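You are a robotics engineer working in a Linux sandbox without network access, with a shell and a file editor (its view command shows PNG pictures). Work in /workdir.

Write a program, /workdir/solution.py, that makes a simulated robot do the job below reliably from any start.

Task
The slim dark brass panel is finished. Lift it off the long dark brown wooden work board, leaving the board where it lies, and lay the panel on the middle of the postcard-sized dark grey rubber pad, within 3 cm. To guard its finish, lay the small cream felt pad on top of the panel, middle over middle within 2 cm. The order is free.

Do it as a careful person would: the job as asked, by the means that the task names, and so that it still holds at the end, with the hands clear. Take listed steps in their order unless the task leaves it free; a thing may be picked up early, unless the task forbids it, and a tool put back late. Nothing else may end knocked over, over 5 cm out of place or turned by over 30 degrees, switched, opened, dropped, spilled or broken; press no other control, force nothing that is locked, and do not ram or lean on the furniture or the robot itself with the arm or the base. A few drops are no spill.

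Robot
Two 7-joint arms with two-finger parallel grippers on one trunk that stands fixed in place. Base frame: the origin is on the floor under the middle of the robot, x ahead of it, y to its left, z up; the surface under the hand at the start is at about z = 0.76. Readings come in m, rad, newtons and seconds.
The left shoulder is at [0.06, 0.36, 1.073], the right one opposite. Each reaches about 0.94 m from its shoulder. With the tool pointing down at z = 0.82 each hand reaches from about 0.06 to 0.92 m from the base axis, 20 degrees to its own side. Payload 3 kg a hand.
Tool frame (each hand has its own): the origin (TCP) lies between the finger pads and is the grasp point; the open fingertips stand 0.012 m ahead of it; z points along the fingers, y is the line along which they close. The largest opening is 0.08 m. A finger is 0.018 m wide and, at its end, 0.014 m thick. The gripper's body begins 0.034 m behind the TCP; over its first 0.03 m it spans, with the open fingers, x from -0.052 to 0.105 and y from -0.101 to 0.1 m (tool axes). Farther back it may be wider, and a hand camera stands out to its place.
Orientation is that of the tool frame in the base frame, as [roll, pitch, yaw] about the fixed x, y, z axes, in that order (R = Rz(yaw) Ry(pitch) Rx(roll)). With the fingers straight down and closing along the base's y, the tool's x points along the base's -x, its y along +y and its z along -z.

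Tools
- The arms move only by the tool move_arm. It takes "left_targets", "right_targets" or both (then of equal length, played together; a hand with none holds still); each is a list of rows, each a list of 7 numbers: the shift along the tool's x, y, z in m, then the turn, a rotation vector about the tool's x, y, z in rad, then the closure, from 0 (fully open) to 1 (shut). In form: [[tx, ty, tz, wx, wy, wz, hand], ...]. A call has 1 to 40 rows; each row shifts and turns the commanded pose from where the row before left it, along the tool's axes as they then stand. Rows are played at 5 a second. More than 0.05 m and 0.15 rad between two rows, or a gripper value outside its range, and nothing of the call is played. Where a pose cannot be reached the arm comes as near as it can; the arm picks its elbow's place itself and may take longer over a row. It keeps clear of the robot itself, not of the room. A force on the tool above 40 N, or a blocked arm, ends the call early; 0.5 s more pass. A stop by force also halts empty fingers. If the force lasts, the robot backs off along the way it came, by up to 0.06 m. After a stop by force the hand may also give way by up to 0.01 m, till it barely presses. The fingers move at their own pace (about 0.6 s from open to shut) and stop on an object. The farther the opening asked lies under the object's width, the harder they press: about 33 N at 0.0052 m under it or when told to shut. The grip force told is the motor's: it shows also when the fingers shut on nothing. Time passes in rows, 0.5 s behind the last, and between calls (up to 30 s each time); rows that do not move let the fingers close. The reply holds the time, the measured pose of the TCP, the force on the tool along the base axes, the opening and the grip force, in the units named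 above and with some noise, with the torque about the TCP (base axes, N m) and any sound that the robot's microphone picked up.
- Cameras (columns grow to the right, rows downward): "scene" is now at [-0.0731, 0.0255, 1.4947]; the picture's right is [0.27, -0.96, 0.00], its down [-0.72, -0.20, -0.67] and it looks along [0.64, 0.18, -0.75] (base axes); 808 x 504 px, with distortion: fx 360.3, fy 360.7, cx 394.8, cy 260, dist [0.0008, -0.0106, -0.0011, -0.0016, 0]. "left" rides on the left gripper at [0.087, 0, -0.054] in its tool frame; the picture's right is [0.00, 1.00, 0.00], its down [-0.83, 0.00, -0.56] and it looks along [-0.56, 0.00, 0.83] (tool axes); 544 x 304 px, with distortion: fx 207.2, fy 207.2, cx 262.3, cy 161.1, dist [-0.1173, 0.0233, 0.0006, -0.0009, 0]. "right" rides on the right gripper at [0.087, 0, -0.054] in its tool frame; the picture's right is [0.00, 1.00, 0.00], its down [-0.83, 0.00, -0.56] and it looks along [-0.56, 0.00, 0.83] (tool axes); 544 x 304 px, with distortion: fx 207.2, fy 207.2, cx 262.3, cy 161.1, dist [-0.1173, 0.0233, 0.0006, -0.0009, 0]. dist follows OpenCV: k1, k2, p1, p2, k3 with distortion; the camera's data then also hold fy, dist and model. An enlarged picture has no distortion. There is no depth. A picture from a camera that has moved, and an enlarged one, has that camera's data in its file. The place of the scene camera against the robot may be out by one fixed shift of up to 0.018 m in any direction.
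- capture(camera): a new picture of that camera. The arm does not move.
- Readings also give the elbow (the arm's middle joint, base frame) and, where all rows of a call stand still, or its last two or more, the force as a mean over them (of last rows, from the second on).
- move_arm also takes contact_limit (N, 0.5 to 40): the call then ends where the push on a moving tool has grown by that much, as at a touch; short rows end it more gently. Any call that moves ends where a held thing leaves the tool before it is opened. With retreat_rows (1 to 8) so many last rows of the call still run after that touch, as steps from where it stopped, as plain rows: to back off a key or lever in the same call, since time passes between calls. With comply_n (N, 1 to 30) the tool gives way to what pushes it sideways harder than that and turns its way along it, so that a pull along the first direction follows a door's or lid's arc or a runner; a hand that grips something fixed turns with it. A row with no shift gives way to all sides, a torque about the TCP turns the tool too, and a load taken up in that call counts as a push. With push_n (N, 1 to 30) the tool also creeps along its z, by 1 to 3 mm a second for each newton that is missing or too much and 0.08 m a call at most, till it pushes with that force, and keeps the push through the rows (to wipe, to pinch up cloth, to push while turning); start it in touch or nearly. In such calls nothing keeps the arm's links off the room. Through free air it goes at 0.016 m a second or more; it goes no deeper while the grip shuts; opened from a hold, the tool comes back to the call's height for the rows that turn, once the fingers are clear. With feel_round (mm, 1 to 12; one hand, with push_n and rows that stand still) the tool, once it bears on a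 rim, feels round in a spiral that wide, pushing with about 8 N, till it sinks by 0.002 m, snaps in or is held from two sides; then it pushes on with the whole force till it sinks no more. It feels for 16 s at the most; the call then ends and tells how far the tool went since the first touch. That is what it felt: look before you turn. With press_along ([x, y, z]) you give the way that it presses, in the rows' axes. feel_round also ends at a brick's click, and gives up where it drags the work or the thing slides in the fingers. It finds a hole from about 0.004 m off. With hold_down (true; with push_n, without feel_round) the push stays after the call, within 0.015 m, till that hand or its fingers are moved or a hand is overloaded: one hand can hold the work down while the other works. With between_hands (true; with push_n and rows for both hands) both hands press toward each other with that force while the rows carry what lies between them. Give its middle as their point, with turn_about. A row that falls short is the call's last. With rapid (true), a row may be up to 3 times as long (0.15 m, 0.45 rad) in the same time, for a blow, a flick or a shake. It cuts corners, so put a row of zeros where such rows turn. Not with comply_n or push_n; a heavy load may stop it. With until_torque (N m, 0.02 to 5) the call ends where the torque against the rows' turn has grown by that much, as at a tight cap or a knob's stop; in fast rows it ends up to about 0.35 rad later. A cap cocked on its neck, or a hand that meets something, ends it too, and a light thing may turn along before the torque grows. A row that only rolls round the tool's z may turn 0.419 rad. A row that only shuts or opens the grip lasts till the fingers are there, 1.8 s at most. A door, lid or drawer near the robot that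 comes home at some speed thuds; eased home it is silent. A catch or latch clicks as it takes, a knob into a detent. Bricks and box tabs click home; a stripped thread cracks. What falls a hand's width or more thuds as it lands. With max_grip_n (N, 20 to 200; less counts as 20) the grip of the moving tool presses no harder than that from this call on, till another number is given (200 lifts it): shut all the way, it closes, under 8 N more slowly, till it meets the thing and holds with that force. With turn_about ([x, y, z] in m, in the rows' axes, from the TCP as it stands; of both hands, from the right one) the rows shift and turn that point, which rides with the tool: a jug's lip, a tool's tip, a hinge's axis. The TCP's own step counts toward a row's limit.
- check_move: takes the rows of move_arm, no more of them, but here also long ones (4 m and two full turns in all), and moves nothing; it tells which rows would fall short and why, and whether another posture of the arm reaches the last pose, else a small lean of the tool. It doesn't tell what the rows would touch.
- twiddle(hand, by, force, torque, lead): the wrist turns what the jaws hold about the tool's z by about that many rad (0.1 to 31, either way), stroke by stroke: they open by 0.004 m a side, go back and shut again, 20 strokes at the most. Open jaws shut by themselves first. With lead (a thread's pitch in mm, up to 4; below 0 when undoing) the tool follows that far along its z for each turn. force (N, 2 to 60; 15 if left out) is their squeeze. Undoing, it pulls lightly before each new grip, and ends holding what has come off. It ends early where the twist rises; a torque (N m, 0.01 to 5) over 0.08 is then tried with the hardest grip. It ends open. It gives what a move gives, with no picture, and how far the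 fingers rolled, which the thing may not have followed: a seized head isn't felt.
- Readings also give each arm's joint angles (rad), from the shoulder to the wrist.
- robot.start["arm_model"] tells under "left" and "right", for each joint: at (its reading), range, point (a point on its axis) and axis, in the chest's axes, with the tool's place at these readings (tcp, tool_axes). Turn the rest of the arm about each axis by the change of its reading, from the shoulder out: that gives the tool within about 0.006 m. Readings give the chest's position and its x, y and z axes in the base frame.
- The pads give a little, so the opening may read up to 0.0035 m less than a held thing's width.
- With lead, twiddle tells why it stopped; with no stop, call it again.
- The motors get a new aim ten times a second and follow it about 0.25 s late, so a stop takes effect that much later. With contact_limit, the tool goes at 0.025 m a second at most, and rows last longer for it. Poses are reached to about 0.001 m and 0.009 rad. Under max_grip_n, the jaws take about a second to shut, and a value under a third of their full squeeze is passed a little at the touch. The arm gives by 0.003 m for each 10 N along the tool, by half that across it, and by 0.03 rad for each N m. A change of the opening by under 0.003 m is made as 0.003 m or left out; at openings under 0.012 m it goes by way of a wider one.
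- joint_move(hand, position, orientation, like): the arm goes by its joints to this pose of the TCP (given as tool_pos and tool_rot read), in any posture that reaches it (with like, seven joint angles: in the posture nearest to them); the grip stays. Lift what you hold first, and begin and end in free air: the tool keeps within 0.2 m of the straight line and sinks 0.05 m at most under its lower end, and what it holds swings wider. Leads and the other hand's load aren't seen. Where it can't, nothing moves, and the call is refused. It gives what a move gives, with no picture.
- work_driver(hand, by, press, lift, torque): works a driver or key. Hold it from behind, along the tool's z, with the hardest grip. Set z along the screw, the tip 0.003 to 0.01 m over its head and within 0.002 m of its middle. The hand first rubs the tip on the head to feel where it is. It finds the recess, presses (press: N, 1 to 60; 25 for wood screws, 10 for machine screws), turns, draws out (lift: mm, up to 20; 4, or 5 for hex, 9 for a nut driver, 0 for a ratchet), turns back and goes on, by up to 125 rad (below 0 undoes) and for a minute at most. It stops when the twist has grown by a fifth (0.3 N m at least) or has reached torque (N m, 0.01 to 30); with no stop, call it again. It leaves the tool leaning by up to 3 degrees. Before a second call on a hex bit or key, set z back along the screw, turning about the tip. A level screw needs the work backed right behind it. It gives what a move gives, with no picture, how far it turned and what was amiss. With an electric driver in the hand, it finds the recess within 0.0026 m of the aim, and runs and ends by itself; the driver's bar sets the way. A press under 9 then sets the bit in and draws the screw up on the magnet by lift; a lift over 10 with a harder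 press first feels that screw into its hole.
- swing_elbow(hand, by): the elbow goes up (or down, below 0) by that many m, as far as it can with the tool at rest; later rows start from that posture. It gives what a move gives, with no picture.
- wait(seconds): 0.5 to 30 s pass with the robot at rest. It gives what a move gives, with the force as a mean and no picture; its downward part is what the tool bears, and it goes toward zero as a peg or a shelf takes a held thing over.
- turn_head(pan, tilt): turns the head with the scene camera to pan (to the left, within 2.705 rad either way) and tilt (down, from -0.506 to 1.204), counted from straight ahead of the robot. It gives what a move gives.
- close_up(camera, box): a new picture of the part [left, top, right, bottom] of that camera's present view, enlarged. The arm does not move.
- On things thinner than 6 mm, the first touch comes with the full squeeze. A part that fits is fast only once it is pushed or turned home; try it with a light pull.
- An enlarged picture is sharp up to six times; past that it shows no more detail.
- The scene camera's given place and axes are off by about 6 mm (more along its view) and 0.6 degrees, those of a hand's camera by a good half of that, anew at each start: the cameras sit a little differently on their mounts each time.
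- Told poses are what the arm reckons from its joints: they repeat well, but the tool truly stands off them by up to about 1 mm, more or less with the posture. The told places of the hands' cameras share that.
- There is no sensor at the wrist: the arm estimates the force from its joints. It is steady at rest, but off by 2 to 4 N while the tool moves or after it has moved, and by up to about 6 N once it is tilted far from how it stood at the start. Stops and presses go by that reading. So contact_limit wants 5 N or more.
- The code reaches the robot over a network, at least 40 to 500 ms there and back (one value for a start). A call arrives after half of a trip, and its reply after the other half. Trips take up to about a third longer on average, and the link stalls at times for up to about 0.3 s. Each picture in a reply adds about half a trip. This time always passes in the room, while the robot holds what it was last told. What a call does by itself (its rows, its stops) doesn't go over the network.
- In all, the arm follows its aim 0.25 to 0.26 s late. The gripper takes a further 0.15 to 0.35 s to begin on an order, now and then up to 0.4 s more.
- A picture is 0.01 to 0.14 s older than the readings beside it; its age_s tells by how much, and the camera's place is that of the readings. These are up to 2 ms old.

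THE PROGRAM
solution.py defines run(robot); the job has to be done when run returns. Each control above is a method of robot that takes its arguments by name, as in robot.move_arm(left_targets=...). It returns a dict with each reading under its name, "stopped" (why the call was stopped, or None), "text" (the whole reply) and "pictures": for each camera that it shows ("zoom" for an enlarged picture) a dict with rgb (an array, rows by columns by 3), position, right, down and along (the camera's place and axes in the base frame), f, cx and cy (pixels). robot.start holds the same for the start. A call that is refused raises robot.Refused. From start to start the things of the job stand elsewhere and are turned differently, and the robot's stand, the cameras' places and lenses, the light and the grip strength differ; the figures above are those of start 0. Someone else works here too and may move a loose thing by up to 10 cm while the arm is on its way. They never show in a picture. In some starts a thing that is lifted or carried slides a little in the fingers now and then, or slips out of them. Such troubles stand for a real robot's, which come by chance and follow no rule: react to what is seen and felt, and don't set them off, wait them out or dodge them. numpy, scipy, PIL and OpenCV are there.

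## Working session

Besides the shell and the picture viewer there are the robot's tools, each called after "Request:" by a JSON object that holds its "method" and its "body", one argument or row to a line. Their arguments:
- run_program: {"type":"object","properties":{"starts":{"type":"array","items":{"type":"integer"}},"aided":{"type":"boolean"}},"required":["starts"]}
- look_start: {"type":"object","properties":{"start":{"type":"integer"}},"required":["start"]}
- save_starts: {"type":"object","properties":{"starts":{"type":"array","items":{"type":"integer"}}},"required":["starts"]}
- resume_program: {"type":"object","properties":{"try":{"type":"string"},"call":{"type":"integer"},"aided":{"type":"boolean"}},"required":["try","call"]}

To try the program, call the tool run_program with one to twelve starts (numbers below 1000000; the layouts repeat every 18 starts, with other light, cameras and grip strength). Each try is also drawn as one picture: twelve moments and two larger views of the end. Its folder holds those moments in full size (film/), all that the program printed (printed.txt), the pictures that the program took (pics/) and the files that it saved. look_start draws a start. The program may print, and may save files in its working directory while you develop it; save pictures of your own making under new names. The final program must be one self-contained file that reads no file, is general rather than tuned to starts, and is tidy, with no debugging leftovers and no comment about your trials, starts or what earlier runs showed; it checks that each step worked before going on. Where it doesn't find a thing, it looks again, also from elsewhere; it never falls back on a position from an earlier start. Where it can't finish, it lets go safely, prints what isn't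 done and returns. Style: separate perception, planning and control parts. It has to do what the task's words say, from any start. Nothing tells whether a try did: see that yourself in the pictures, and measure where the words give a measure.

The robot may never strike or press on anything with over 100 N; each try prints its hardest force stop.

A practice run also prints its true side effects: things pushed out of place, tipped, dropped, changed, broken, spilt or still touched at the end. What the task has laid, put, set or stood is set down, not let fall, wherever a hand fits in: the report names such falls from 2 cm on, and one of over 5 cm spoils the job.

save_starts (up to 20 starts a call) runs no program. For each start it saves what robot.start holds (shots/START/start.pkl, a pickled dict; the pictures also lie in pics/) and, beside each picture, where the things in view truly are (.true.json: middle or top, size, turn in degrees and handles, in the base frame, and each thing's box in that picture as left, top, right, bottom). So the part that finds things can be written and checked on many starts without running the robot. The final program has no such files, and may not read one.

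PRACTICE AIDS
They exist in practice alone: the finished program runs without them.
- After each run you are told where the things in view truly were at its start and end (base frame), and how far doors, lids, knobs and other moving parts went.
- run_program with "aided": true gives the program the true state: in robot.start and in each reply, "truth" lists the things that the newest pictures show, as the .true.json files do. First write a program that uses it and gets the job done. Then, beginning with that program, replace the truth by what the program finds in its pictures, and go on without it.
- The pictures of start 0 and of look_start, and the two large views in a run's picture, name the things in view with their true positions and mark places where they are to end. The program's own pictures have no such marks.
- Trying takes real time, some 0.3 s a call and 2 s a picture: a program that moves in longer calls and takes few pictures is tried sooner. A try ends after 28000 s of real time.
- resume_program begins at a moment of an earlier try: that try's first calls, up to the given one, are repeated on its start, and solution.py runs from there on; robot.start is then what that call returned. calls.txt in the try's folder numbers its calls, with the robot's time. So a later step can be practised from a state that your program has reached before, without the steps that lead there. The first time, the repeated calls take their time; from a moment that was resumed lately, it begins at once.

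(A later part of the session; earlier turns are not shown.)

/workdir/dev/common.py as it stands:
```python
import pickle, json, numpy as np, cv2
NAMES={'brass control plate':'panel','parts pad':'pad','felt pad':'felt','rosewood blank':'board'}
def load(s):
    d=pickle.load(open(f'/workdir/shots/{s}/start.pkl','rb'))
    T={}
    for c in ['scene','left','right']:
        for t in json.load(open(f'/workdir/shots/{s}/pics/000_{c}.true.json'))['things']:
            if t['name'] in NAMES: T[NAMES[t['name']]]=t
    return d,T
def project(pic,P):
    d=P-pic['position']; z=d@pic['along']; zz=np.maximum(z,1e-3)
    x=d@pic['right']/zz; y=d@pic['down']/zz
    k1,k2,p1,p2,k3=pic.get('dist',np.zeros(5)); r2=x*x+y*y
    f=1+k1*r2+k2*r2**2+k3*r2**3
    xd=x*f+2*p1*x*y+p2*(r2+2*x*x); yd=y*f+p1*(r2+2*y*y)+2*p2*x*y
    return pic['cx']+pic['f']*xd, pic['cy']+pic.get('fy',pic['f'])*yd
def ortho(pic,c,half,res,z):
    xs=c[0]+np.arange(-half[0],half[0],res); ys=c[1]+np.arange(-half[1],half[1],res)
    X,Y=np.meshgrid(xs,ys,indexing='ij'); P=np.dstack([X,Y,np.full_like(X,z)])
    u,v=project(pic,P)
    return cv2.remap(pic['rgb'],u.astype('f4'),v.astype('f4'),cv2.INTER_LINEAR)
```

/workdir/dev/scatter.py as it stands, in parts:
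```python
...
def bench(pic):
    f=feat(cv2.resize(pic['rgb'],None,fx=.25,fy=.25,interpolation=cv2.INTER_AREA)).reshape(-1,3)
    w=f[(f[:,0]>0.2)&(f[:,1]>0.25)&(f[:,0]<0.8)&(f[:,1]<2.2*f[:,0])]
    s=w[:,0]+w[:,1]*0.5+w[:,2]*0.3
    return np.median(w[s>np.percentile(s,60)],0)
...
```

View /workdir/my/z.png

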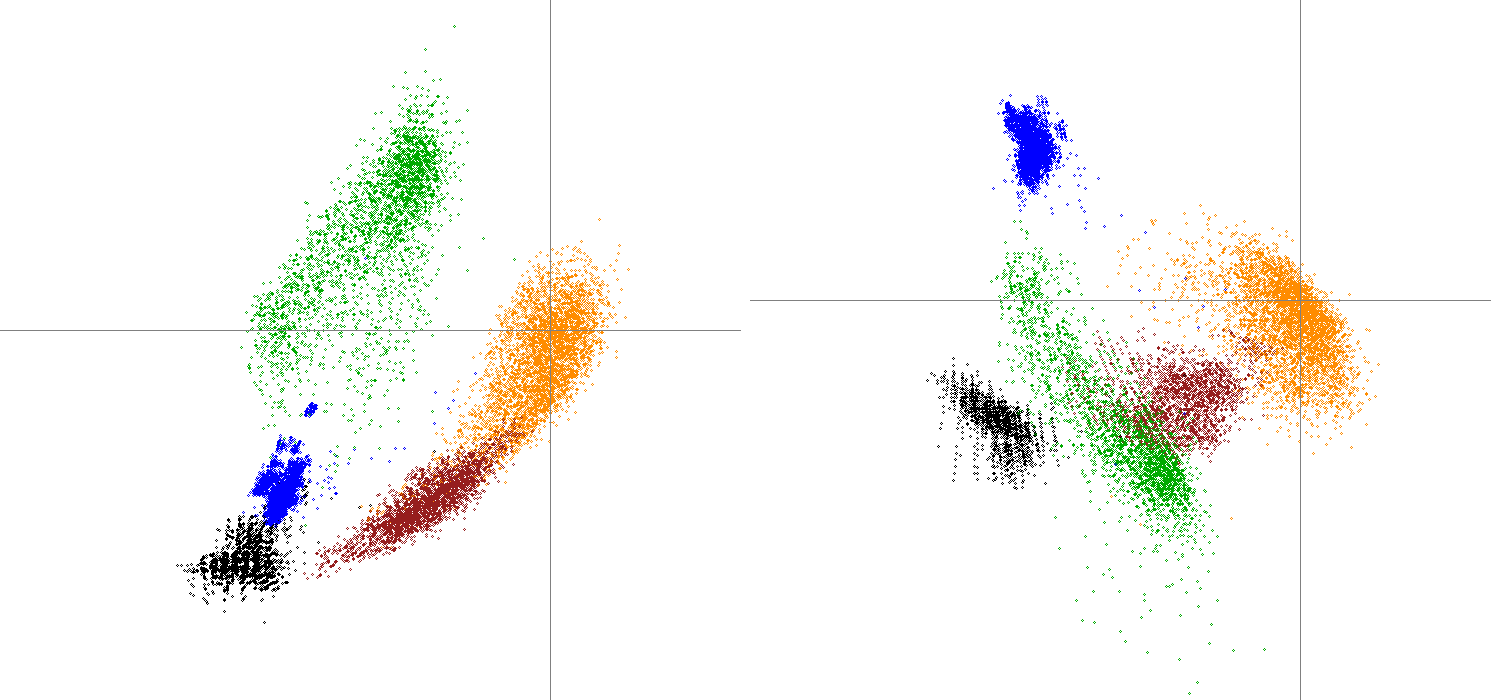

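```bash
cd /workdir; cat > dev/p1_head.py <<'EOF'
"""Lay the brass panel on the middle of the rubber pad and the felt pad on the panel.

Perception  finds the four flat things as outlines of known size in any picture.
Planning    chooses the next move, the hand, the grasp and free places on the bench.
Control     moves the arms, feels for surfaces and grips.
Job         ties them together: look, move one thing, look again, until all is in place.

Lengths are in metres and angles in radians, in the base frame.
"""
from dataclasses import dataclass, replace

import cv2
import numpy as np
from scipy.optimize import minimize
from scipy.spatial.transform import Rotation

BENCH_Z = 0.76
WORK_ZONE = np.array([[0.26, -0.55], [0.88, 0.72]])  # lowest and highest x, y
FINGERTIP = 0.012  # from the TCP to the fingers' ends
FINGER_WIDTH = 0.018
FINGER_THICKNESS = 0.014
FULL_OPENING = 0.08


@dataclass(frozen=True)
class Kind:
    name: str
    length: float
    width: float
    thickness: float
    corner: float  # radius of the corners


PAD = Kind("rubber pad", 0.160, 0.092, 0.0025, 0.004)
BOARD = Kind("work board", 0.200, 0.054, 0.007, 0.001)
PANEL = Kind("brass panel", 0.084, 0.028, 0.003, 0.009)
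FELT = Kind("felt pad", 0.062, 0.037, 0.004, 0.002)
KINDS = (PAD, BOARD, PANEL, FELT)  # what carries comes before what lies on it
MAY_COVER = {PAD: (PANEL, FELT), BOARD: (PANEL, FELT), PANEL: (FELT,), FELT: (PANEL,)}


def heading(yaw):
    return np.array([np.cos(yaw), np.sin(yaw)])


def turned(vector, yaw):
    """A vector, or an array of them, turned about the vertical."""
    return np.asarray(vector) @ np.array([heading(yaw), heading(yaw + np.pi / 2)])


def wrapped(angle, period=2 * np.pi):
    return (angle + period / 2) % period - period / 2


def distance(a, b):
    return float(np.linalg.norm(np.asarray(a)[:2] - np.asarray(b)[:2]))


def grid(low, high, step):
    """Points [x, y] that cover a box, indexed by x and then by y."""
    axes = [np.arange(low[i], high[i] + step / 2, step) for i in (0, 1)]
    return np.dstack(np.meshgrid(*axes, indexing="ij"))


@dataclass(frozen=True, eq=False)
class Thing:
    """Where a thing lies; yaw is the direction of its length."""

    kind: Kind
    xy: np.ndarray
    yaw: float
    base: float = 0.0  # height of its underside over the bench
    covered: float = 0.0  # area of it that lies under another thing

    @property
    def top(self):
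        return self.base + self.kind.thickness

    def outside(self, points):
        """Signed distance of points from the outline, below zero within it."""
        kind = self.kind
        half = np.array([kind.length, kind.width]) / 2 - kind.corner
        beyond = np.abs(turned(points - self.xy, -self.yaw)) - half
        return (np.linalg.norm(np.maximum(beyond, 0), axis=-1)
                + np.minimum(beyond.max(axis=-1), 0) - kind.corner)

    def points(self, step=0.003):
        half = np.array([self.kind.length, self.kind.width]) / 2
        return self.xy + turned(grid(-half, half, step).reshape(-1, 2), self.yaw)

    def gap_to(self, other):
        return float(other.outside(self.points()).min())


def height_under(points, things):
    """Height over the bench of the highest of these things under any of the points."""
    return max((t.top for t in things if np.any(t.outside(points) < 0)), default=0.0)


EOF
cat > dev/p2_perc.py <<'EOF'
# ---------------------------------------------------------------- perception

def above(values, limit, softness):
    """A soft 'values > limit', from 0 to 1."""
    return np.clip(0.5 + (values - limit) / (2 * softness), 0, 1)


def below(values, limit, softness):
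    return 1 - above(values, limit, softness)


def tones(rgb):
    """Redness, yellowness and lightness as log ratios, less those of the wooden bench top.

    The bench fills much of every picture, so this takes out exposure and colour cast.
    Its reference comes from its more saturated part, which is free of glare.
    """
    log = np.log(cv2.GaussianBlur(rgb.astype(np.float32), (0, 0), 1.0) + 6)
    red, yellow, light = log[..., 0] - log[..., 1], log[..., 1] - log[..., 2], log[..., 1]
    wood = (red > 0.15) & (red < 0.8) & (yellow > 0.2) & (yellow < 2.4 * red)
    if wood.mean() < 0.02:
        wood = np.ones_like(wood)
    vividness = red + 0.5 * yellow + 0.3 * light
    clear = wood & (vividness >= np.percentile(vividness[wood], 65))
    return (red - np.median(red[clear]),
            yellow - np.clip(np.median(yellow[clear]), 0.58, 0.85),
            light - np.median(light[clear]))


def colour_maps(rgb):
    """For each kind, and for the bare bench, how well each pixel fits its colour."""
    red, yellow, light = tones(rgb)
    olive = above(yellow - 1.3 * red, 0.2, 0.08)
    return {
        PAD: (below(red, -0.33, 0.04) * above(red, -0.65, 0.05)
              * below(yellow, -0.3, 0.06) * below(light, -0.1, 0.08)),
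        BOARD: (above(red, -0.34, 0.03) * below(yellow + 0.8 * red, -0.38, 0.08)
                * below(yellow - red, -0.12, 0.05) * below(light, -0.17, 0.07)),
        PANEL: (olive * below(red, -0.11, 0.03) * above(red, -0.55, 0.05)
                * above(yellow, -0.25, 0.06) * below(light, 0.25, 0.08)),
        FELT: (below(red, -0.24, 0.05) * above(red, -0.55, 0.05) * above(light, 0.25, 0.08)
               * above(yellow - red, -0.16, 0.04) * below(yellow, 0.0, 0.08)),
        "bench": above(red, -0.3, 0.04) * above(light + 0.8 * red, -0.45, 0.08) * (1 - olive),
    }


class View:
    """One picture, read as a map of level planes near the bench top.

    hidden lists convex bodies, as arrays of corners, that block the camera's sight.
    shift corrects the camera's told place.
    """

    def __init__(self, picture, hidden=(), shift=(0.0, 0.0)):
        self.picture = picture
        self.eye = np.array(picture["position"]) + [*shift, 0.0]
        self.colours = colour_maps(picture["rgb"])
        self.clear = np.ones(picture["rgb"].shape[:2], np.float32)
        for corners in hidden:
            outline = np.stack(self.project(corners), axis=-1).astype(np.int32)
            cv2.fillConvexPoly(self.clear, cv2.convexHull(outline), 0.0)

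    def project(self, points):
        """Pixel columns and rows of points; far off the picture for those it cannot show."""
        picture = self.picture
        rays = points - self.eye
        depth = np.maximum(rays @ picture["along"], 1e-3)
        x, y = rays @ picture["right"] / depth, rays @ picture["down"] / depth
        reach = np.maximum(np.hypot(x, y) / 2.2, 1.0)  # the lens model holds only this far out
        x, y = x / reach, y / reach
        k1, k2, p1, p2, k3 = picture.get("dist", np.zeros(5))
        r2 = x * x + y * y
        radial = 1 + r2 * (k1 + r2 * (k2 + r2 * k3))
        column = x * radial + 2 * p1 * x * y + p2 * (r2 + 2 * x * x)
        row = y * radial + 2 * p2 * x * y + p1 * (r2 + 2 * y * y)
        return (picture["cx"] + picture["f"] * column * reach,
                picture["cy"] + picture.get("fy", picture["f"]) * row * reach)

    def sample(self, images, points, height):
        """The images' values at a grid of points this high over the bench."""
        level = np.full(points.shape[:2], BENCH_Z + height)
        columns, rows = (a.astype(np.float32) for a in self.project(np.dstack([points, level])))
        return [cv2.remap(image, columns, rows, cv2.INTER_LINEAR) for image in images]

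    def evidence(self, kind, points, height):
        """Per point: has the kind's colour, speaks against it, is covered, is in sight."""
        covers = sum(self.colours[other] for other in MAY_COVER[kind])
        own, cover, clear = self.sample([self.colours[kind], covers, self.clear], points, height)
        own, cover = own * clear, np.minimum(cover, 1 - own) * clear
        return own, clear - own - cover, cover, clear

    def moved_to(self, xy, height, new_height):
        """Where the line of sight through a point meets another level."""
        drop = self.eye[2] - BENCH_Z
        return self.eye[:2] + (xy - self.eye[:2]) * (drop - new_height) / (drop - height)


RIM = 0.012  # width of the band round a thing that must not have its colour


def candidates(view, kind, zone, height, count=3):
    """The best rough fits of a kind's outline to its colour within a zone."""
    step = min(kind.width / 9, 0.005)
    size = np.ceil((np.hypot(kind.length, kind.width) / 2 + RIM) / step) * step
    points = grid(zone[0] - size, zone[1] + size, step)
    own, against, _, _ = view.evidence(kind, points, height)
    patch = grid([-size, -size], [size, size], step)
    yaws = np.linspace(0, np.pi, 24, endpoint=False)
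    scores = []
    for yaw in yaws:
        outside = Thing(kind, np.zeros(2), yaw).outside(patch)
        body = (outside < 0).astype(np.float32)
        rim = ((outside > step) & (outside < RIM + step)).astype(np.float32)
        scores.append(cv2.matchTemplate(own - against, body / body.sum(), cv2.TM_CCORR)
                      - 2 * cv2.matchTemplate(own, rim / rim.sum(), cv2.TM_CCORR))
    best, turn = np.max(scores, axis=0), np.argmax(scores, axis=0)
    middle = len(patch) // 2
    centres = points[middle:middle + best.shape[0], middle:middle + best.shape[1]]
    for _ in range(count):
        peak = np.unravel_index(np.argmax(best), best.shape)
        if best[peak] < 0.04:
            return
        yield centres[peak], yaws[turn[peak]]
        best[np.linalg.norm(centres - centres[peak], axis=-1) < kind.length / 2] = -1


def fitted(view, guess, in_sight):
    """The outline near a guess that fits best, or None if the picture does not bear it out.

    At least the share in_sight of the thing must be in the camera's sight.
    """
    kind = guess.kind
    step = min(kind.width / 28, 0.002)
    size = kind.length / 2 + 0.03
    points = grid(guess.xy - size, guess.xy + size, step)
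    maps = view.evidence(kind, points, guess.top)
    near = guess.outside(points) < 0.026
    points, (own, against, cover, clear) = points[near], (m[near] for m in maps)

    def posed(change):
        return replace(guess, xy=guess.xy + change[:2], yaw=guess.yaw + change[2] / size)

    def agreement(thing):
        return below(thing.outside(points), 0.0, 0.0025) @ (own - against) * step ** 2

    start = np.vstack([np.zeros(3), 0.003 * np.eye(3)])
    thing = posed(minimize(lambda change: -agreement(posed(change)), start[0],
                           method="Nelder-Mead",
                           options={"initial_simplex": start, "xatol": 1e-4, "fatol": 1.0}).x)
    outside = thing.outside(points)
    body, rim = outside < -0.001, (outside > 0.004) & (outside < RIM)
    filled = own[body].sum() / max((own + against)[body].sum(), 1.0)
    spilt = own[rim].sum() / max(clear[rim].sum(), 1.0)
    nudged = (replace(thing, xy=thing.xy + 0.008 * heading(thing.yaw + i * np.pi / 2))
              for i in range(4))
    pinned = agreement(thing) - max(map(agreement, nudged)) > 0.001 * kind.width
    if (filled < 0.7 or spilt > 0.15 or not pinned
            or own[body].mean() < 0.08 or clear[body].mean() < in_sight):
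        return None
    return replace(thing, covered=float(cover[body].sum() * step ** 2))


def find(view, kind, zone, known, in_sight):
    """A thing of this kind within a zone, resting on the bench or on what is known there."""
    carriers = [known[k] for k in KINDS[:KINDS.index(kind)] if k in known]
    if kind in (PAD, BOARD):
        carriers = []
    height = known[kind].top if kind in known else kind.thickness
    for xy, yaw in candidates(view, kind, zone, height):
        base = height_under(xy, carriers)
        xy = view.moved_to(xy, height, base + kind.thickness)
        thing = fitted(view, Thing(kind, xy, yaw, base), in_sight)
        if thing is not None:
            return thing
    return None


def zone_around(xy, radius):
    return np.clip([np.asarray(xy)[:2] - radius, np.asarray(xy)[:2] + radius], *WORK_ZONE)


def box_corners(xs, ys, zs):
    return np.array([[x, y, z] for x in xs for y in ys for z in zs])


def finger_bodies(gap):
    """The two fingers as convex bodies in the tool frame, a little oversize."""
    inner = gap / 2 - 0.002
    tip = box_corners((-0.012, 0.012), (inner, inner + 0.02), (-0.012, 0.015))
    root = box_corners((-0.014, 0.016), (inner + 0.004, inner + 0.036), (-0.045,))
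    finger = np.vstack([tip, root])
    return [finger, finger * [1, -1, 1]]


EOF
cat > dev/evalp.py <<'EOF'
import sys,glob,time; sys.path.insert(0,'/workdir/dev')
from common import load, pickle
exec(open('/workdir/dev/p1_head.py').read()+open('/workdir/dev/p2_perc.py').read())
K={'pad':PAD,'board':BOARD,'panel':PANEL,'felt':FELT}
def run(tag,pic,T,pos=None,rot=None,gap=None,held=None):
    hidden=[]
    if pos is not None:
        R=Rotation.from_euler('xyz',rot); hidden=[R.apply(b)+pos for b in finger_bodies(gap)]
    v=View(pic,hidden); known={}; out=[]
    zone=WORK_ZONE if pos is None else zone_around(pos,0.2)
    for n,k in K.items():
        if n==held: continue
        t=find(v,k,zone,known,0.3 if held else 0.85)
        tr=T[n]; c=np.array(tr['centre'])
        vis=v.sample([v.clear],Thing(k,c[:2],np.radians(tr['yaw'])).points()[None],0.005)[0].mean()
        if t is None:
            if vis>(0.35 if held else 0.9) and (c[:2]>zone[0]).all() and (c[:2]<zone[1]).all(): out.append(f'{n}:MISS({vis:.2f})')
            continue
        known[k]=t; e=t.xy-c[:2]
        if pos is not None: e=turned(e,-(rot[2]-np.pi))
        out.append(f"{n}:{'BAD' if np.linalg.norm(e)>(0.012 if pos is not None else 0.04) else ''}({e[0]*1e3:.1f},{e[1]*1e3:.1f},{np.degrees(wrapped(t.yaw-np.radians(tr['yaw']),np.pi)):.0f})")
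    print(tag,' '.join(out)); return v
if __name__=='__main__':
  if sys.argv[1]=='shots':
    for s in range(int(sys.argv[2]),int(sys.argv[3])):
        d,T=load(s); run(f'{s}',d['pictures']['scene'],T)
  else:
   for fn in sys.argv[1:]:
    print(fn); t0=time.time()
    for i,l in enumerate(pickle.load(open(fn,'rb'))):
        held=l['tag'].split()[1] if l['tag'].startswith(('held','carry')) and l['gap']>0.02 else None
        run(f"{i} {l['hand']} {l['tag']}",l['pic'],l['T'],l.get('pos'),l.get('rot'),l.get('gap'),held)
    print(time.time()-t0)
EOF
python3 dev/evalp.py runs/007_start{9,11,13}/log.pkl
```

```text
runs/007_start9/log.pkl
0 None scene pad:(0.3,13.2,0) board:MISS(1.00) panel:(8.6,8.4,0) felt:(2.0,9.7,-4)
1 None zoom pad:(-0.7,12.4,0) board:MISS(1.00) panel:(7.2,8.0,1) felt:(1.4,9.5,-4)
2 right around panel board:(-5.2,2.7,-1) panel:(-3.8,-0.2,-0) felt:(-4.6,-0.4,-5)
3 right around panel panel:(2.0,0.2,-1) felt:(-4.2,-1.3,-5)
4 right over panel board:(-4.1,-0.5,-1) panel:(-3.9,-0.0,-1) felt:(-3.7,1.7,-5)
5 right over panel board:(-2.6,-1.1,-0) panel:(-3.1,-0.0,-0) felt:(-3.7,2.3,-5)
6 right held panel board:MISS(0.78) felt:(-3.7,2.5,-5)
7 right carry panel pad:(-5.2,-1.1,-1)
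8 right after panel pad:(-5.0,-0.8,-0) panel:(-4.5,-0.3,0)
9 right around panel pad:(-5.5,-0.2,-1) panel:(-4.6,-0.1,0)
10 right around panel pad:(-4.3,-1.5,-1) panel:(-4.2,-0.8,-0)
11 right around felt board:(-4.1,1.1,0) felt:(-3.9,0.2,-5)
12 right around felt felt:(-2.6,-0.5,-6)
13 right over felt felt:(-3.3,-0.5,-5)
14 right over felt felt:(-2.8,-0.2,-5)
15 right held felt board:MISS(0.48)
16 right carry felt pad:(-5.1,-1.3,-1) panel:(-5.1,-0.7,-0)
17 right after felt pad:(-4.5,-1.1,-0) panel:(-3.9,-0.5,-0) felt:(-3.0,-0.8,-5)
18 right around felt pad:(-3.7,-0.3,-1) panel:(-3.9,-0.6,-0) felt:(-3.4,-0.0,-5)
19 right around felt pad:(-3.6,-1.0,-1) panel:(-4.1,-0.9,-0) felt:(-3.1,-0.2,-5)
6.4602742195129395
runs/007_start11/log.pkl
0 None scene pad:(10.0,-2.9,-0) board:MISS(1.00) panel:MISS(1.00) felt:(9.1,-0.9,-4)
1 None zoom pad:(8.7,-3.6,0) board:MISS(1.00) panel:(16.7,-2.0,-0) felt:(8.0,-1.4,-4)
2 right around panel board:(-2.4,4.4,-1) panel:(-2.2,4.4,-0) felt:(-2.9,2.9,-4)
3 right around panel pad:(-3.3,0.5,-1) board:(-0.7,4.6,-0) panel:(-1.0,4.1,0) felt:(-2.6,3.1,-4)
4 right over panel board:(-1.4,1.9,-0) panel:(-0.0,1.9,-0) felt:(-0.4,2.2,-5)
5 right over panel board:(-2.4,1.9,-0) panel:(0.1,2.9,0)
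6 right held panel board:(-2.0,2.0,-0)
7 right carry panel pad:(0.2,2.7,-1) felt:(1.7,6.2,-4)
8 right after panel pad:(-0.5,2.9,-1) panel:(-0.5,3.2,-0)
9 right around panel pad:(-1.2,4.1,-0) panel:(-1.6,3.8,0) felt:(-3.2,1.4,-5)
10 right around panel pad:(-0.8,1.4,-0) panel:(-0.3,0.9,-0) felt:(1.0,1.9,-5)
11 left around felt pad:(2.6,-2.9,-0) board:(-3.3,-3.7,-0) panel:(2.8,-2.7,-0) felt:(2.7,-4.8,-4)
12 left around felt pad:(2.5,-3.3,-0) panel:(3.3,-3.4,-0) felt:(2.6,-4.7,-5)
13 left over felt pad:(2.6,-2.8,-0) board:(-1.3,-3.2,-1) panel:(2.8,-2.6,-0) felt:(2.6,-4.5,-4)
14 left over felt pad:(2.1,-2.8,-0) panel:(2.4,-2.4,-0) felt:(2.3,-4.7,-4)
15 left held felt pad:(1.7,-3.8,-1) panel:(2.7,-2.6,-0)
16 left carry felt pad:(4.5,-3.3,-0) board:(-3.6,-10.8,-0) panel:(2.8,-2.6,2)
17 left after felt pad:(2.4,-3.7,-0) board:(-0.8,-7.8,-0) panel:(2.5,-3.8,-0) felt:(2.4,-4.1,-4)
18 left around felt pad:(3.0,-3.6,-0) panel:(3.5,-3.2,-1) felt:(3.2,-3.6,-4)
19 left around felt pad:(2.2,-4.0,-0) panel:(3.1,-3.6,-1) felt:(2.5,-3.5,-4)
7.561750173568726
runs/007_start13/log.pkl
0 None scene pad:(-9.5,5.3,-0) board:MISS(1.00) panel:(-6.6,0.9,-0) felt:(-11.1,1.0,-4)
1 None zoom pad:(-10.5,4.9,-1) board:MISS(1.00) panel:(-7.7,0.8,-0) felt:(-12.0,0.8,-5)
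2 left around panel board:(1.0,2.6,-1) panel:(2.1,0.7,0)
3 left around panel board:(-0.5,0.7,-1) panel:(1.4,0.1,-0)
4 left over panel board:(0.0,-0.7,-1) panel:(1.3,-0.8,-1) felt:(7.2,2.5,-5)
5 left over panel board:(2.1,-0.9,-1) panel:(2.3,-0.9,-1)
6 left held panel board:MISS(0.79) felt:(10.5,5.6,-5)
7 left carry panel pad:(0.1,-1.0,-0)
8 left after panel pad:(0.7,-1.8,0) panel:(0.9,-1.1,-1)
9 left around panel pad:MISS(1.00) panel:(1.3,-1.4,-1)
10 left around panel pad:(1.3,-1.8,-0) panel:(1.6,-1.5,-1)
11 right around felt felt:(-3.5,-1.1,-4)
12 right around felt felt:(-4.0,-0.8,-4)
13 right over felt felt:(-4.0,0.3,-4)
14 right over felt felt:(-4.5,0.4,-4)
15 right held felt 
16 right carry felt 
17 right after felt pad:(-5.6,-0.9,-0) panel:(-3.5,-0.7,-0)
18 right around felt felt:(-3.4,-1.5,-4)
19 right around felt felt:(-2.5,-1.5,-4)
20 right over felt felt:(-4.0,0.1,-4)
21 right over felt felt:(-4.5,0.3,-4)
22 right held felt board:BAD(-5.1,-14.7,-3)
23 right carry felt pad:(-1.8,-0.9,-1) panel:(-2.4,0.9,3)
24 right after felt pad:(-4.9,-0.7,-0) panel:(-3.6,-0.9,-1) felt:(-3.0,-0.8,-4)
25 right around felt pad:(-4.4,0.5,-0) panel:(-2.9,-0.4,-0) felt:(-3.0,-0.9,-4)
26 right around felt pad:(-3.3,-1.3,-0) panel:(-2.8,-1.5,-1) felt:(-3.3,-1.2,-4)
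6.5221641063690186
```

```bash
cd /workdir; cat > dev/maps.py <<'EOF'
import sys; sys.path.insert(0,'/workdir/dev')
import pickle
exec(open('/workdir/dev/p1_head.py').read()+open('/workdir/dev/p2_perc.py').read())
def paint(rgb):
    m=colour_maps(rgb)
    col={PAD:(255,255,255),BOARD:(255,0,0),PANEL:(0,255,0),FELT:(0,120,255),'bench':(60,50,0)}
    im=sum(m[k][...,None]*np.array(c) for k,c in col.items()).clip(0,255).astype('u1')
    return np.hstack([cv2.resize(a,(400,240)) for a in (rgb,im)])[:,:,::-1]
if __name__=='__main__':
    ims=[]
    for a in sys.argv[1:]:
        run,i=a.split(':'); ims.append(paint(pickle.load(open(f'/workdir/runs/{run}/log.pkl','rb'))[int(i)]['pic']['rgb']))
    if len(ims)%2: ims.append(ims[0]*0)
    cv2.imwrite('/workdir/my/z.png',np.vstack([np.hstack(ims[i:i+2]) for i in range(0,len(ims),2)]))
EOF
python3 dev/maps.py 007_start9:1 007_start11:1 007_start13:9 007_start9:3 007_start9:13 007_start13:22 007_start11:16 007_start11:5
```

```text
(no output)
```

View /workdir/my/z.png

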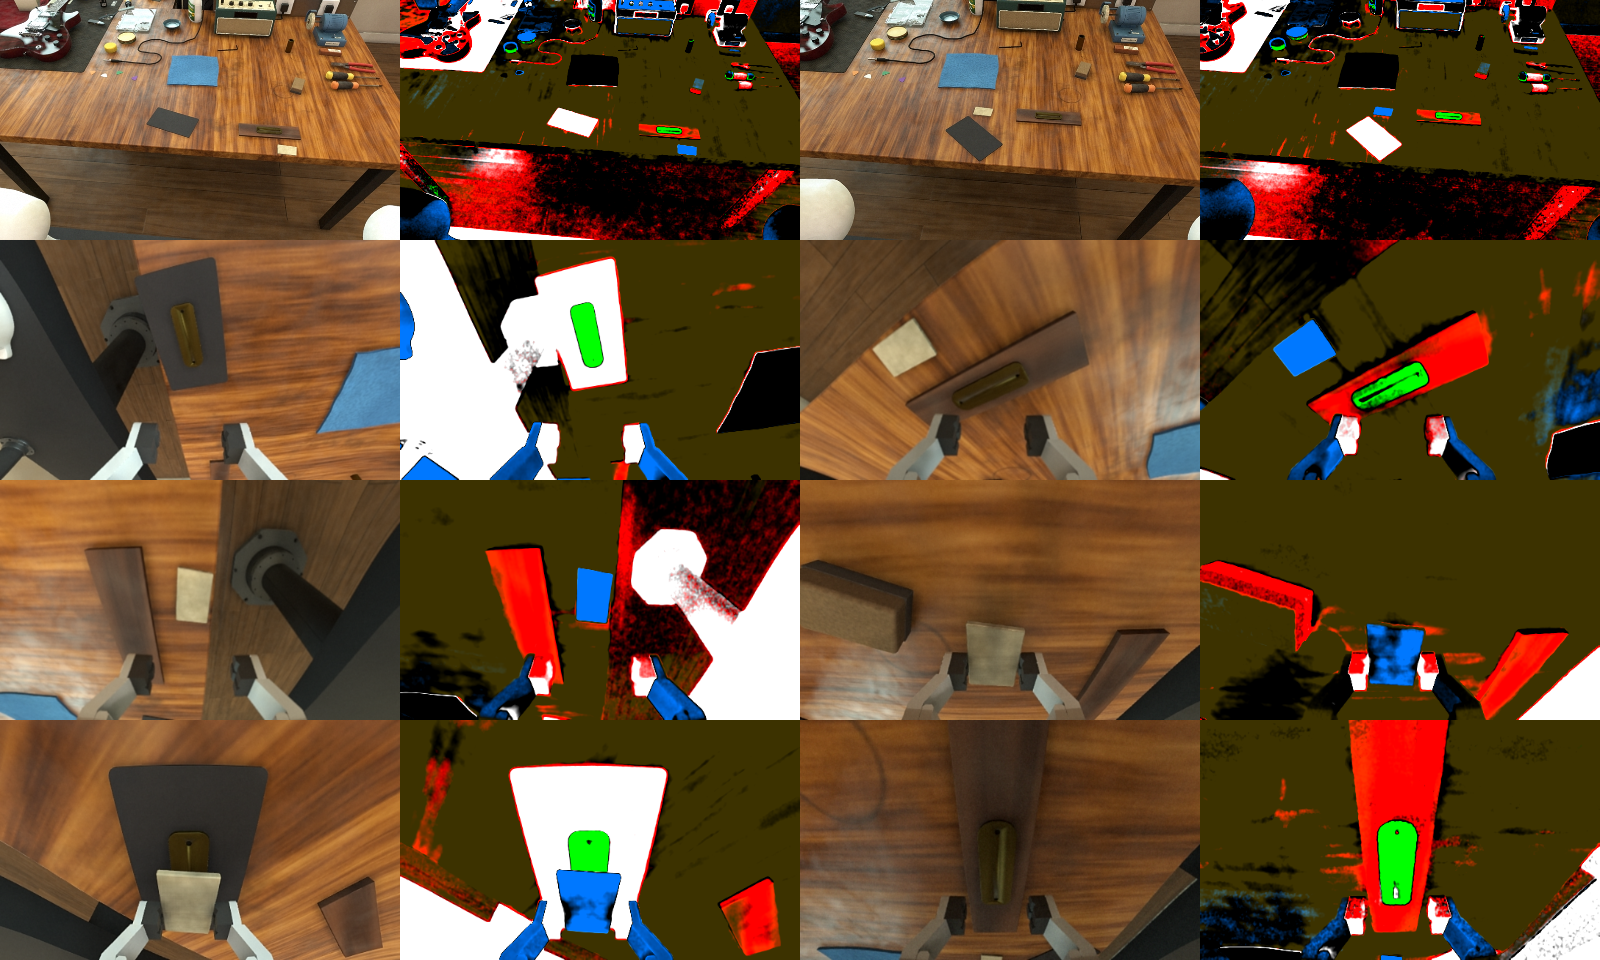

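```bash
cd /workdir; cat > dev/stats2.py <<'EOF'
import sys; sys.path.insert(0,'/workdir/dev')
from common import load
exec(open('/workdir/dev/p1_head.py').read()+open('/workdir/dev/p2_perc.py').read())
np.set_printoptions(precision=3,suppress=True,linewidth=150)
rows={PAD:[],FELT:[],PANEL:[]}
for s in range(78):
    d,T=load(s)
    for c in ('scene','left','right'):
        pic=d['pictures'][c]; rgb=pic['rgb']
        log = np.log(cv2.GaussianBlur(rgb.astype(np.float32), (0, 0), 1.0) + 6)
        red, yellow, light = log[..., 0] - log[..., 1], log[..., 1] - log[..., 2], log[..., 1]
        wood = (red > 0.15) & (red < 0.8) & (yellow > 0.2) & (yellow < 2.4 * red)
        viv = red + 0.5 * yellow + 0.3 * light
        clear = wood & (viv >= np.percentile(viv[wood], 65))
        ref=[np.median(a[clear]) for a in (red,yellow,light)]
        v=View(pic)
        for k,n in ((PAD,'pad'),(FELT,'felt'),(PANEL,'panel')):
            t=find(v,k,zone_around(T[n]['centre'],0.04),{},0.9)
            if t is None: continue
            p=t.points(); p=p[t.outside(p)<-0.007]
            m=[np.median(a) for a in v.sample([red,yellow,light],p[None],t.top)]
            rows[k].append([s,c=='scene',*ref,*m])
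for k,r in rows.items():
    r=np.array(r,float); print(k.name,len(r),'ref',r[:,2:5].mean(0),r[:,2:5].std(0),'abs',r[:,5:].mean(0),r[:,5:].std(0),'rel',(r[:,5:]-r[:,2:5]).std(0))
    A=np.c_[r[:,2:5]-r[:,2:5].mean(0),np.ones(len(r))]
    for j in range(3):
        w=np.linalg.lstsq(A,r[:,5+j],rcond=None)[0]; e=r[:,5+j]-A@w; print('   ',j,w,e.std().round(3),e.min().round(3),e.max().round(3))
    o=np.argsort(r[:,6]); print(r[o[:3]]); print(r[o[-3:]])
EOF
python3 dev/stats2.py
```

```text
rubber pad 155 ref [0.482 0.723 4.582] [0.029 0.048 0.085] abs [0.026 0.098 4.192] [0.036 0.024 0.125] rel [0.026 0.044 0.097]
    0 [ 1.187 -0.247  0.004  0.026] 0.024 -0.068 0.062
    1 [ 0.511 -0.021 -0.008  0.098] 0.019 -0.047 0.057
    2 [ 0.141 -1.007  0.935  4.192] 0.085 -0.208 0.206
[[ 2.     1.     0.441  0.729  4.465 -0.093  0.03   4.234]
 [59.     1.     0.434  0.676  4.588 -0.031  0.042  4.309]
 [18.     0.     0.429  0.69   4.768 -0.057  0.043  4.399]]
[[ 5.     0.     0.605  0.834  4.545  0.121  0.157  4.135]
 [61.     1.     0.538  0.693  4.416  0.115  0.158  4.17 ]
 [27.     0.     0.498  0.808  4.794  0.042  0.159  4.389]]
felt pad 215 ref [0.486 0.736 4.584] [0.03  0.051 0.086] abs [0.106 0.311 5.239] [0.027 0.023 0.084] rel [0.021 0.048 0.043]
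    0 [ 1.165 -0.414  0.     0.106] 0.011 -0.027 0.049
    1 [ 0.523 -0.077 -0.024  0.311] 0.018 -0.052 0.064
    2 [ 0.199 -0.328  0.866  5.239] 0.039 -0.118 0.091
[[36.     1.     0.35   0.702  4.349 -0.064  0.219  4.968]
 [18.     0.     0.429  0.69   4.768  0.042  0.255  5.393]
 [ 9.     1.     0.428  0.635  4.725  0.08   0.255  5.369]]
[[61.     1.     0.538  0.693  4.416  0.213  0.368  5.124]
 [27.     0.     0.498  0.808  4.794  0.127  0.371  5.384]
 [ 5.     0.     0.605  0.834  4.545  0.205  0.372  5.124]]
brass panel 190 ref [0.49  0.74  4.583] [0.031 0.053 0.092] abs [0.197 0.73  4.142] [0.049 0.131 0.141] rel [0.045 0.109 0.115]
    0 [ 1.458 -0.582  0.     0.197] 0.039 -0.085 0.105
    1 [ 0.55   1.191 -0.001  0.73 ] 0.106 -0.202 0.313
    2 [-0.919  0.424  0.87   4.142] 0.113 -0.28 0.325
[[75.     1.     0.407  0.552  4.616  0.112  0.477  4.251]
 [20.     1.     0.487  0.703  4.549  0.13   0.499  4.304]
 [16.     1.     0.446  0.669  4.66   0.117  0.506  4.335]]
[[25.     0.     0.52   0.806  4.585  0.308  1.029  3.983]
 [49.     0.     0.501  0.768  4.541  0.287  1.029  3.9  ]
 [34.     0.     0.504  0.741  4.561  0.294  1.052  3.893]]
```

```bash
cd /workdir; python3 - <<'EOF'
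s=open('dev/p2_perc.py').read()
a=s.index('def tones(rgb):'); b=s.index('    def project(self, points):')
s=s[:a]+'''def tones(rgb):
    """Redness, yellowness and lightness as log ratios, freed of exposure and colour cast.

    The wooden bench top fills much of every picture and serves as the reference; its
    more vivid part is used, which is free of glare.
    """
    log = np.log(cv2.GaussianBlur(rgb.astype(np.float32), (0, 0), 1.0) + 6)
    red, yellow, light = log[..., 0] - log[..., 1], log[..., 1] - log[..., 2], log[..., 1]
    wood = (red > 0.15) & (red < 0.8) & (yellow > 0.2) & (yellow < 2.4 * red)
    if wood.mean() < 0.02:
        return red, yellow, light - np.median(light)
    vividness = red + 0.5 * yellow + 0.3 * light
    wood &= vividness >= np.percentile(vividness[wood], 65)
    extra_red = np.median(red[wood]) - WOOD_RED
    extra_yellow = np.median(yellow[wood]) - WOOD_YELLOW
    return (red - 1.15 * extra_red + 0.3 * extra_yellow, yellow - 0.5 * extra_red,
            light - np.median(light[wood]))


def colour_maps(rgb):
    """For each kind, and for the bare bench, how well each pixel fits its colour."""
    red, yellow, light = tones(rgb)
    olive = above(yellow - 1.3 * red, 0.28, 0.08)
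    return {
        PAD: (between(red, -0.17, 0.15, 0.04) * between(yellow, -0.1, 0.3, 0.06)
              * below(light, -0.08, 0.08)),
        BOARD: (above(red, 0.14, 0.03) * below(yellow + 0.8 * red, 0.76, 0.08)
                * below(yellow - red, 0.12, 0.05) * below(light, -0.15, 0.07)),
        PANEL: olive * between(red, -0.07, 0.38, 0.03) * below(light, 0.28, 0.08),
        FELT: (between(red, -0.05, 0.25, 0.04) * between(yellow, 0.19, 0.52, 0.04)
               * above(yellow - red, 0.1, 0.04) * above(light, 0.14, 0.08)),
        BENCH: above(red, 0.16, 0.04) * above(light + 0.8 * red, -0.06, 0.08) * (1 - olive),
    }


class View:
    """One picture, read as a map of level planes near the bench top."""

    def __init__(self, picture, shift=(0.0, 0.0)):
        """shift corrects the camera's told place."""
        self.picture = picture
        self.eye = np.array(picture["position"]) + [*shift, 0.0]
        self.colours = colour_maps(picture["rgb"])
        self.clear = np.ones(picture["rgb"].shape[:2], np.float32)

    def hide(self, corners):
        """Marks what lies behind a convex body as out of sight."""
        outline = np.stack(self.project(corners), axis=-1).astype(np.int32)
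        cv2.fillConvexPoly(self.clear, cv2.convexHull(outline), 0.0)

'''+s[b:]
s=s.replace('''def above(values''','''BENCH = "bench"
WOOD_RED, WOOD_YELLOW = 0.485, 0.73  # the bench top's tones under neutral light
RIM = 0.012  # width of the band round a thing that must not have its colour


def above(values''',1)
s=s.replace('''RIM = 0.012  # width of the band round a thing that must not have its colour


def candidates''','def candidates')
s=s.replace('''def tones(rgb):''','''def between(values, low, high, softness):
    return above(values, low, softness) * below(values, high, softness)


def tones(rgb):''',1)
s=s.replace('''        covers = sum(self.colours[other] for other in MAY_COVER[kind])
''','''        covers = sum(self.colours[other] for other in MAY_COVER[kind])
        covers = cv2.dilate(covers, np.ones((5, 5), np.uint8))  # with their blurred edges
''')
s=s.replace("spilt > 0.15","spilt > 0.28")
s=s.replace('''    carriers = [known[k] for k in KINDS[:KINDS.index(kind)] if k in known]
    if kind in (PAD, BOARD):
        carriers = []
''','''    carriers = [known[k] for k in KINDS[:KINDS.index(kind)] if k in known and kind in MAY_COVER[k]]
''')
s+='''def bench_room(view, points, step):
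    """For a grid of points, the distance to the nearest spot that is not bare bench."""
    bare, = view.sample([cv2.blur(view.colours[BENCH], (5, 5))], points, 0.0)
    bare = np.pad((bare > 0.4).astype(np.uint8), 1)
    return cv2.distanceTransform(bare, cv2.DIST_L2, 5)[1:-1, 1:-1] * step


def camera_error(first, first_yaw, second, second_yaw):
    """A hand camera's offset in the hand's own axes, or None if it cannot be told.

    first and second are the things seen with the hand turned two ways. The offset turns
    with the hand, while the things stay where they are.
    """
    turning = (turned(np.eye(2), first_yaw) - turned(np.eye(2), second_yaw)).T
    errors = [np.linalg.solve(turning, first[kind].xy - second[kind].xy)
              for kind in (PAD, PANEL, FELT) if kind in first and kind in second]
    errors = [error for error in errors if np.linalg.norm(error) < 0.013]
    return np.median(errors, axis=0) if errors else None


'''
open('dev/p2_perc.py','w').write(s)
e=open('dev/evalp.py').read()
e=e.replace("v=View(pic,hidden); known={}; out=[]","v=View(pic); known={}; out=[]\n    for b in hidden: v.hide(b)")
open('dev/evalp.py','w').write(e)
m=open('dev/maps.py').read().replace("'bench'","BENCH"); open('dev/maps.py','w').write(m)
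EOF
python3 dev/evalp.py runs/007_start*/log.pkl | grep -E "MISS|BAD|pkl|zoom"; python3 dev/evalp.py shots 0 78 | grep -E "MISS|BAD" | sed -E 's/[a-z]+:\([^)]*\)//g' | tr '\n' ';'; python3 dev/maps.py 007_start9:1 007_start11:1 007_start13:9 007_start9:3 007_start9:13 007_start13:22 007_start11:16 007_start11:5
```

```text
runs/007_start0/log.pkl
0 None scene pad:(-9.0,9.5,0) board:MISS(1.00) panel:(-4.3,5.7,-0) felt:(-10.2,8.3,-5)
1 None zoom pad:(-9.5,9.1,0) board:(-13.3,4.6,-0) panel:(-11.2,5.2,-1) felt:(-10.6,7.6,-5)
6 left held panel board:(-10.8,0.1,-0) felt:BAD(314.4,-217.2,90)
7 left carry panel pad:BAD(168.8,224.7,-89) felt:BAD(71.1,303.2,-87)
runs/007_start11/log.pkl
1 None zoom pad:(8.7,-3.6,0) board:(8.6,-1.0,0) panel:(10.3,-1.2,0) felt:(7.8,-1.3,-4)
runs/007_start13/log.pkl
1 None zoom pad:(-10.5,4.9,-0) board:(-13.3,2.1,-0) panel:(-12.3,2.4,-0) felt:(-12.2,0.9,-4)
22 right held felt board:BAD(-4.7,-13.6,-3)
runs/007_start20/log.pkl
0 None scene pad:(-8.5,-6.7,1) board:MISS(1.00) panel:(0.9,-4.3,-0) felt:(-6.1,-5.0,-4)
1 None zoom pad:(-9.3,-7.2,1) board:BAD(-242.7,-456.7,45) panel:(0.5,-5.0,1) felt:(-6.9,-5.4,-4)
6 left held panel board:(-2.4,1.4,-0) felt:BAD(274.9,-53.0,-85)
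runs/007_start3/log.pkl
0 None scene pad:(-6.0,15.1,1) board:MISS(1.00) panel:(3.3,15.2,0) felt:(-5.7,17.2,-4)
1 None zoom pad:(-7.1,14.5,1) board:(-6.1,15.8,0) panel:(-4.7,15.8,-0) felt:(-6.5,16.4,-4)
runs/007_start9/log.pkl
1 None zoom pad:(-0.7,12.4,0) board:(0.4,9.9,1) panel:(1.3,9.9,1) felt:(1.3,9.8,-4)
7 right carry panel pad:(-5.1,-1.1,-1) felt:BAD(437.3,30.1,-43)
4  board:BAD(-266.9,791.7,-34) panel:MISS(1.00) ;5   panel:MISS(1.00) ;15  board:MISS(1.00) panel:MISS(1.00) ;18  board:BAD(-254.3,-373.9,43)  ;20  board:BAD(-249.7,615.8,-35)  ;28   panel:MISS(1.00) ;36 pad:MISS(1.00)   ;41  board:MISS(1.00) panel:MISS(1.00) ;47  board:MISS(1.00) panel:MISS(1.00) ;55  board:MISS(1.00)  ;56  board:MISS(1.00)  ;58   panel:MISS(1.00) ;59   panel:MISS(1.00) ;72 pad:MISS(1.00)   ;74 pad:MISS(1.00) board:MISS(1.00)  ;75   panel:MISS(1.00) ;
```

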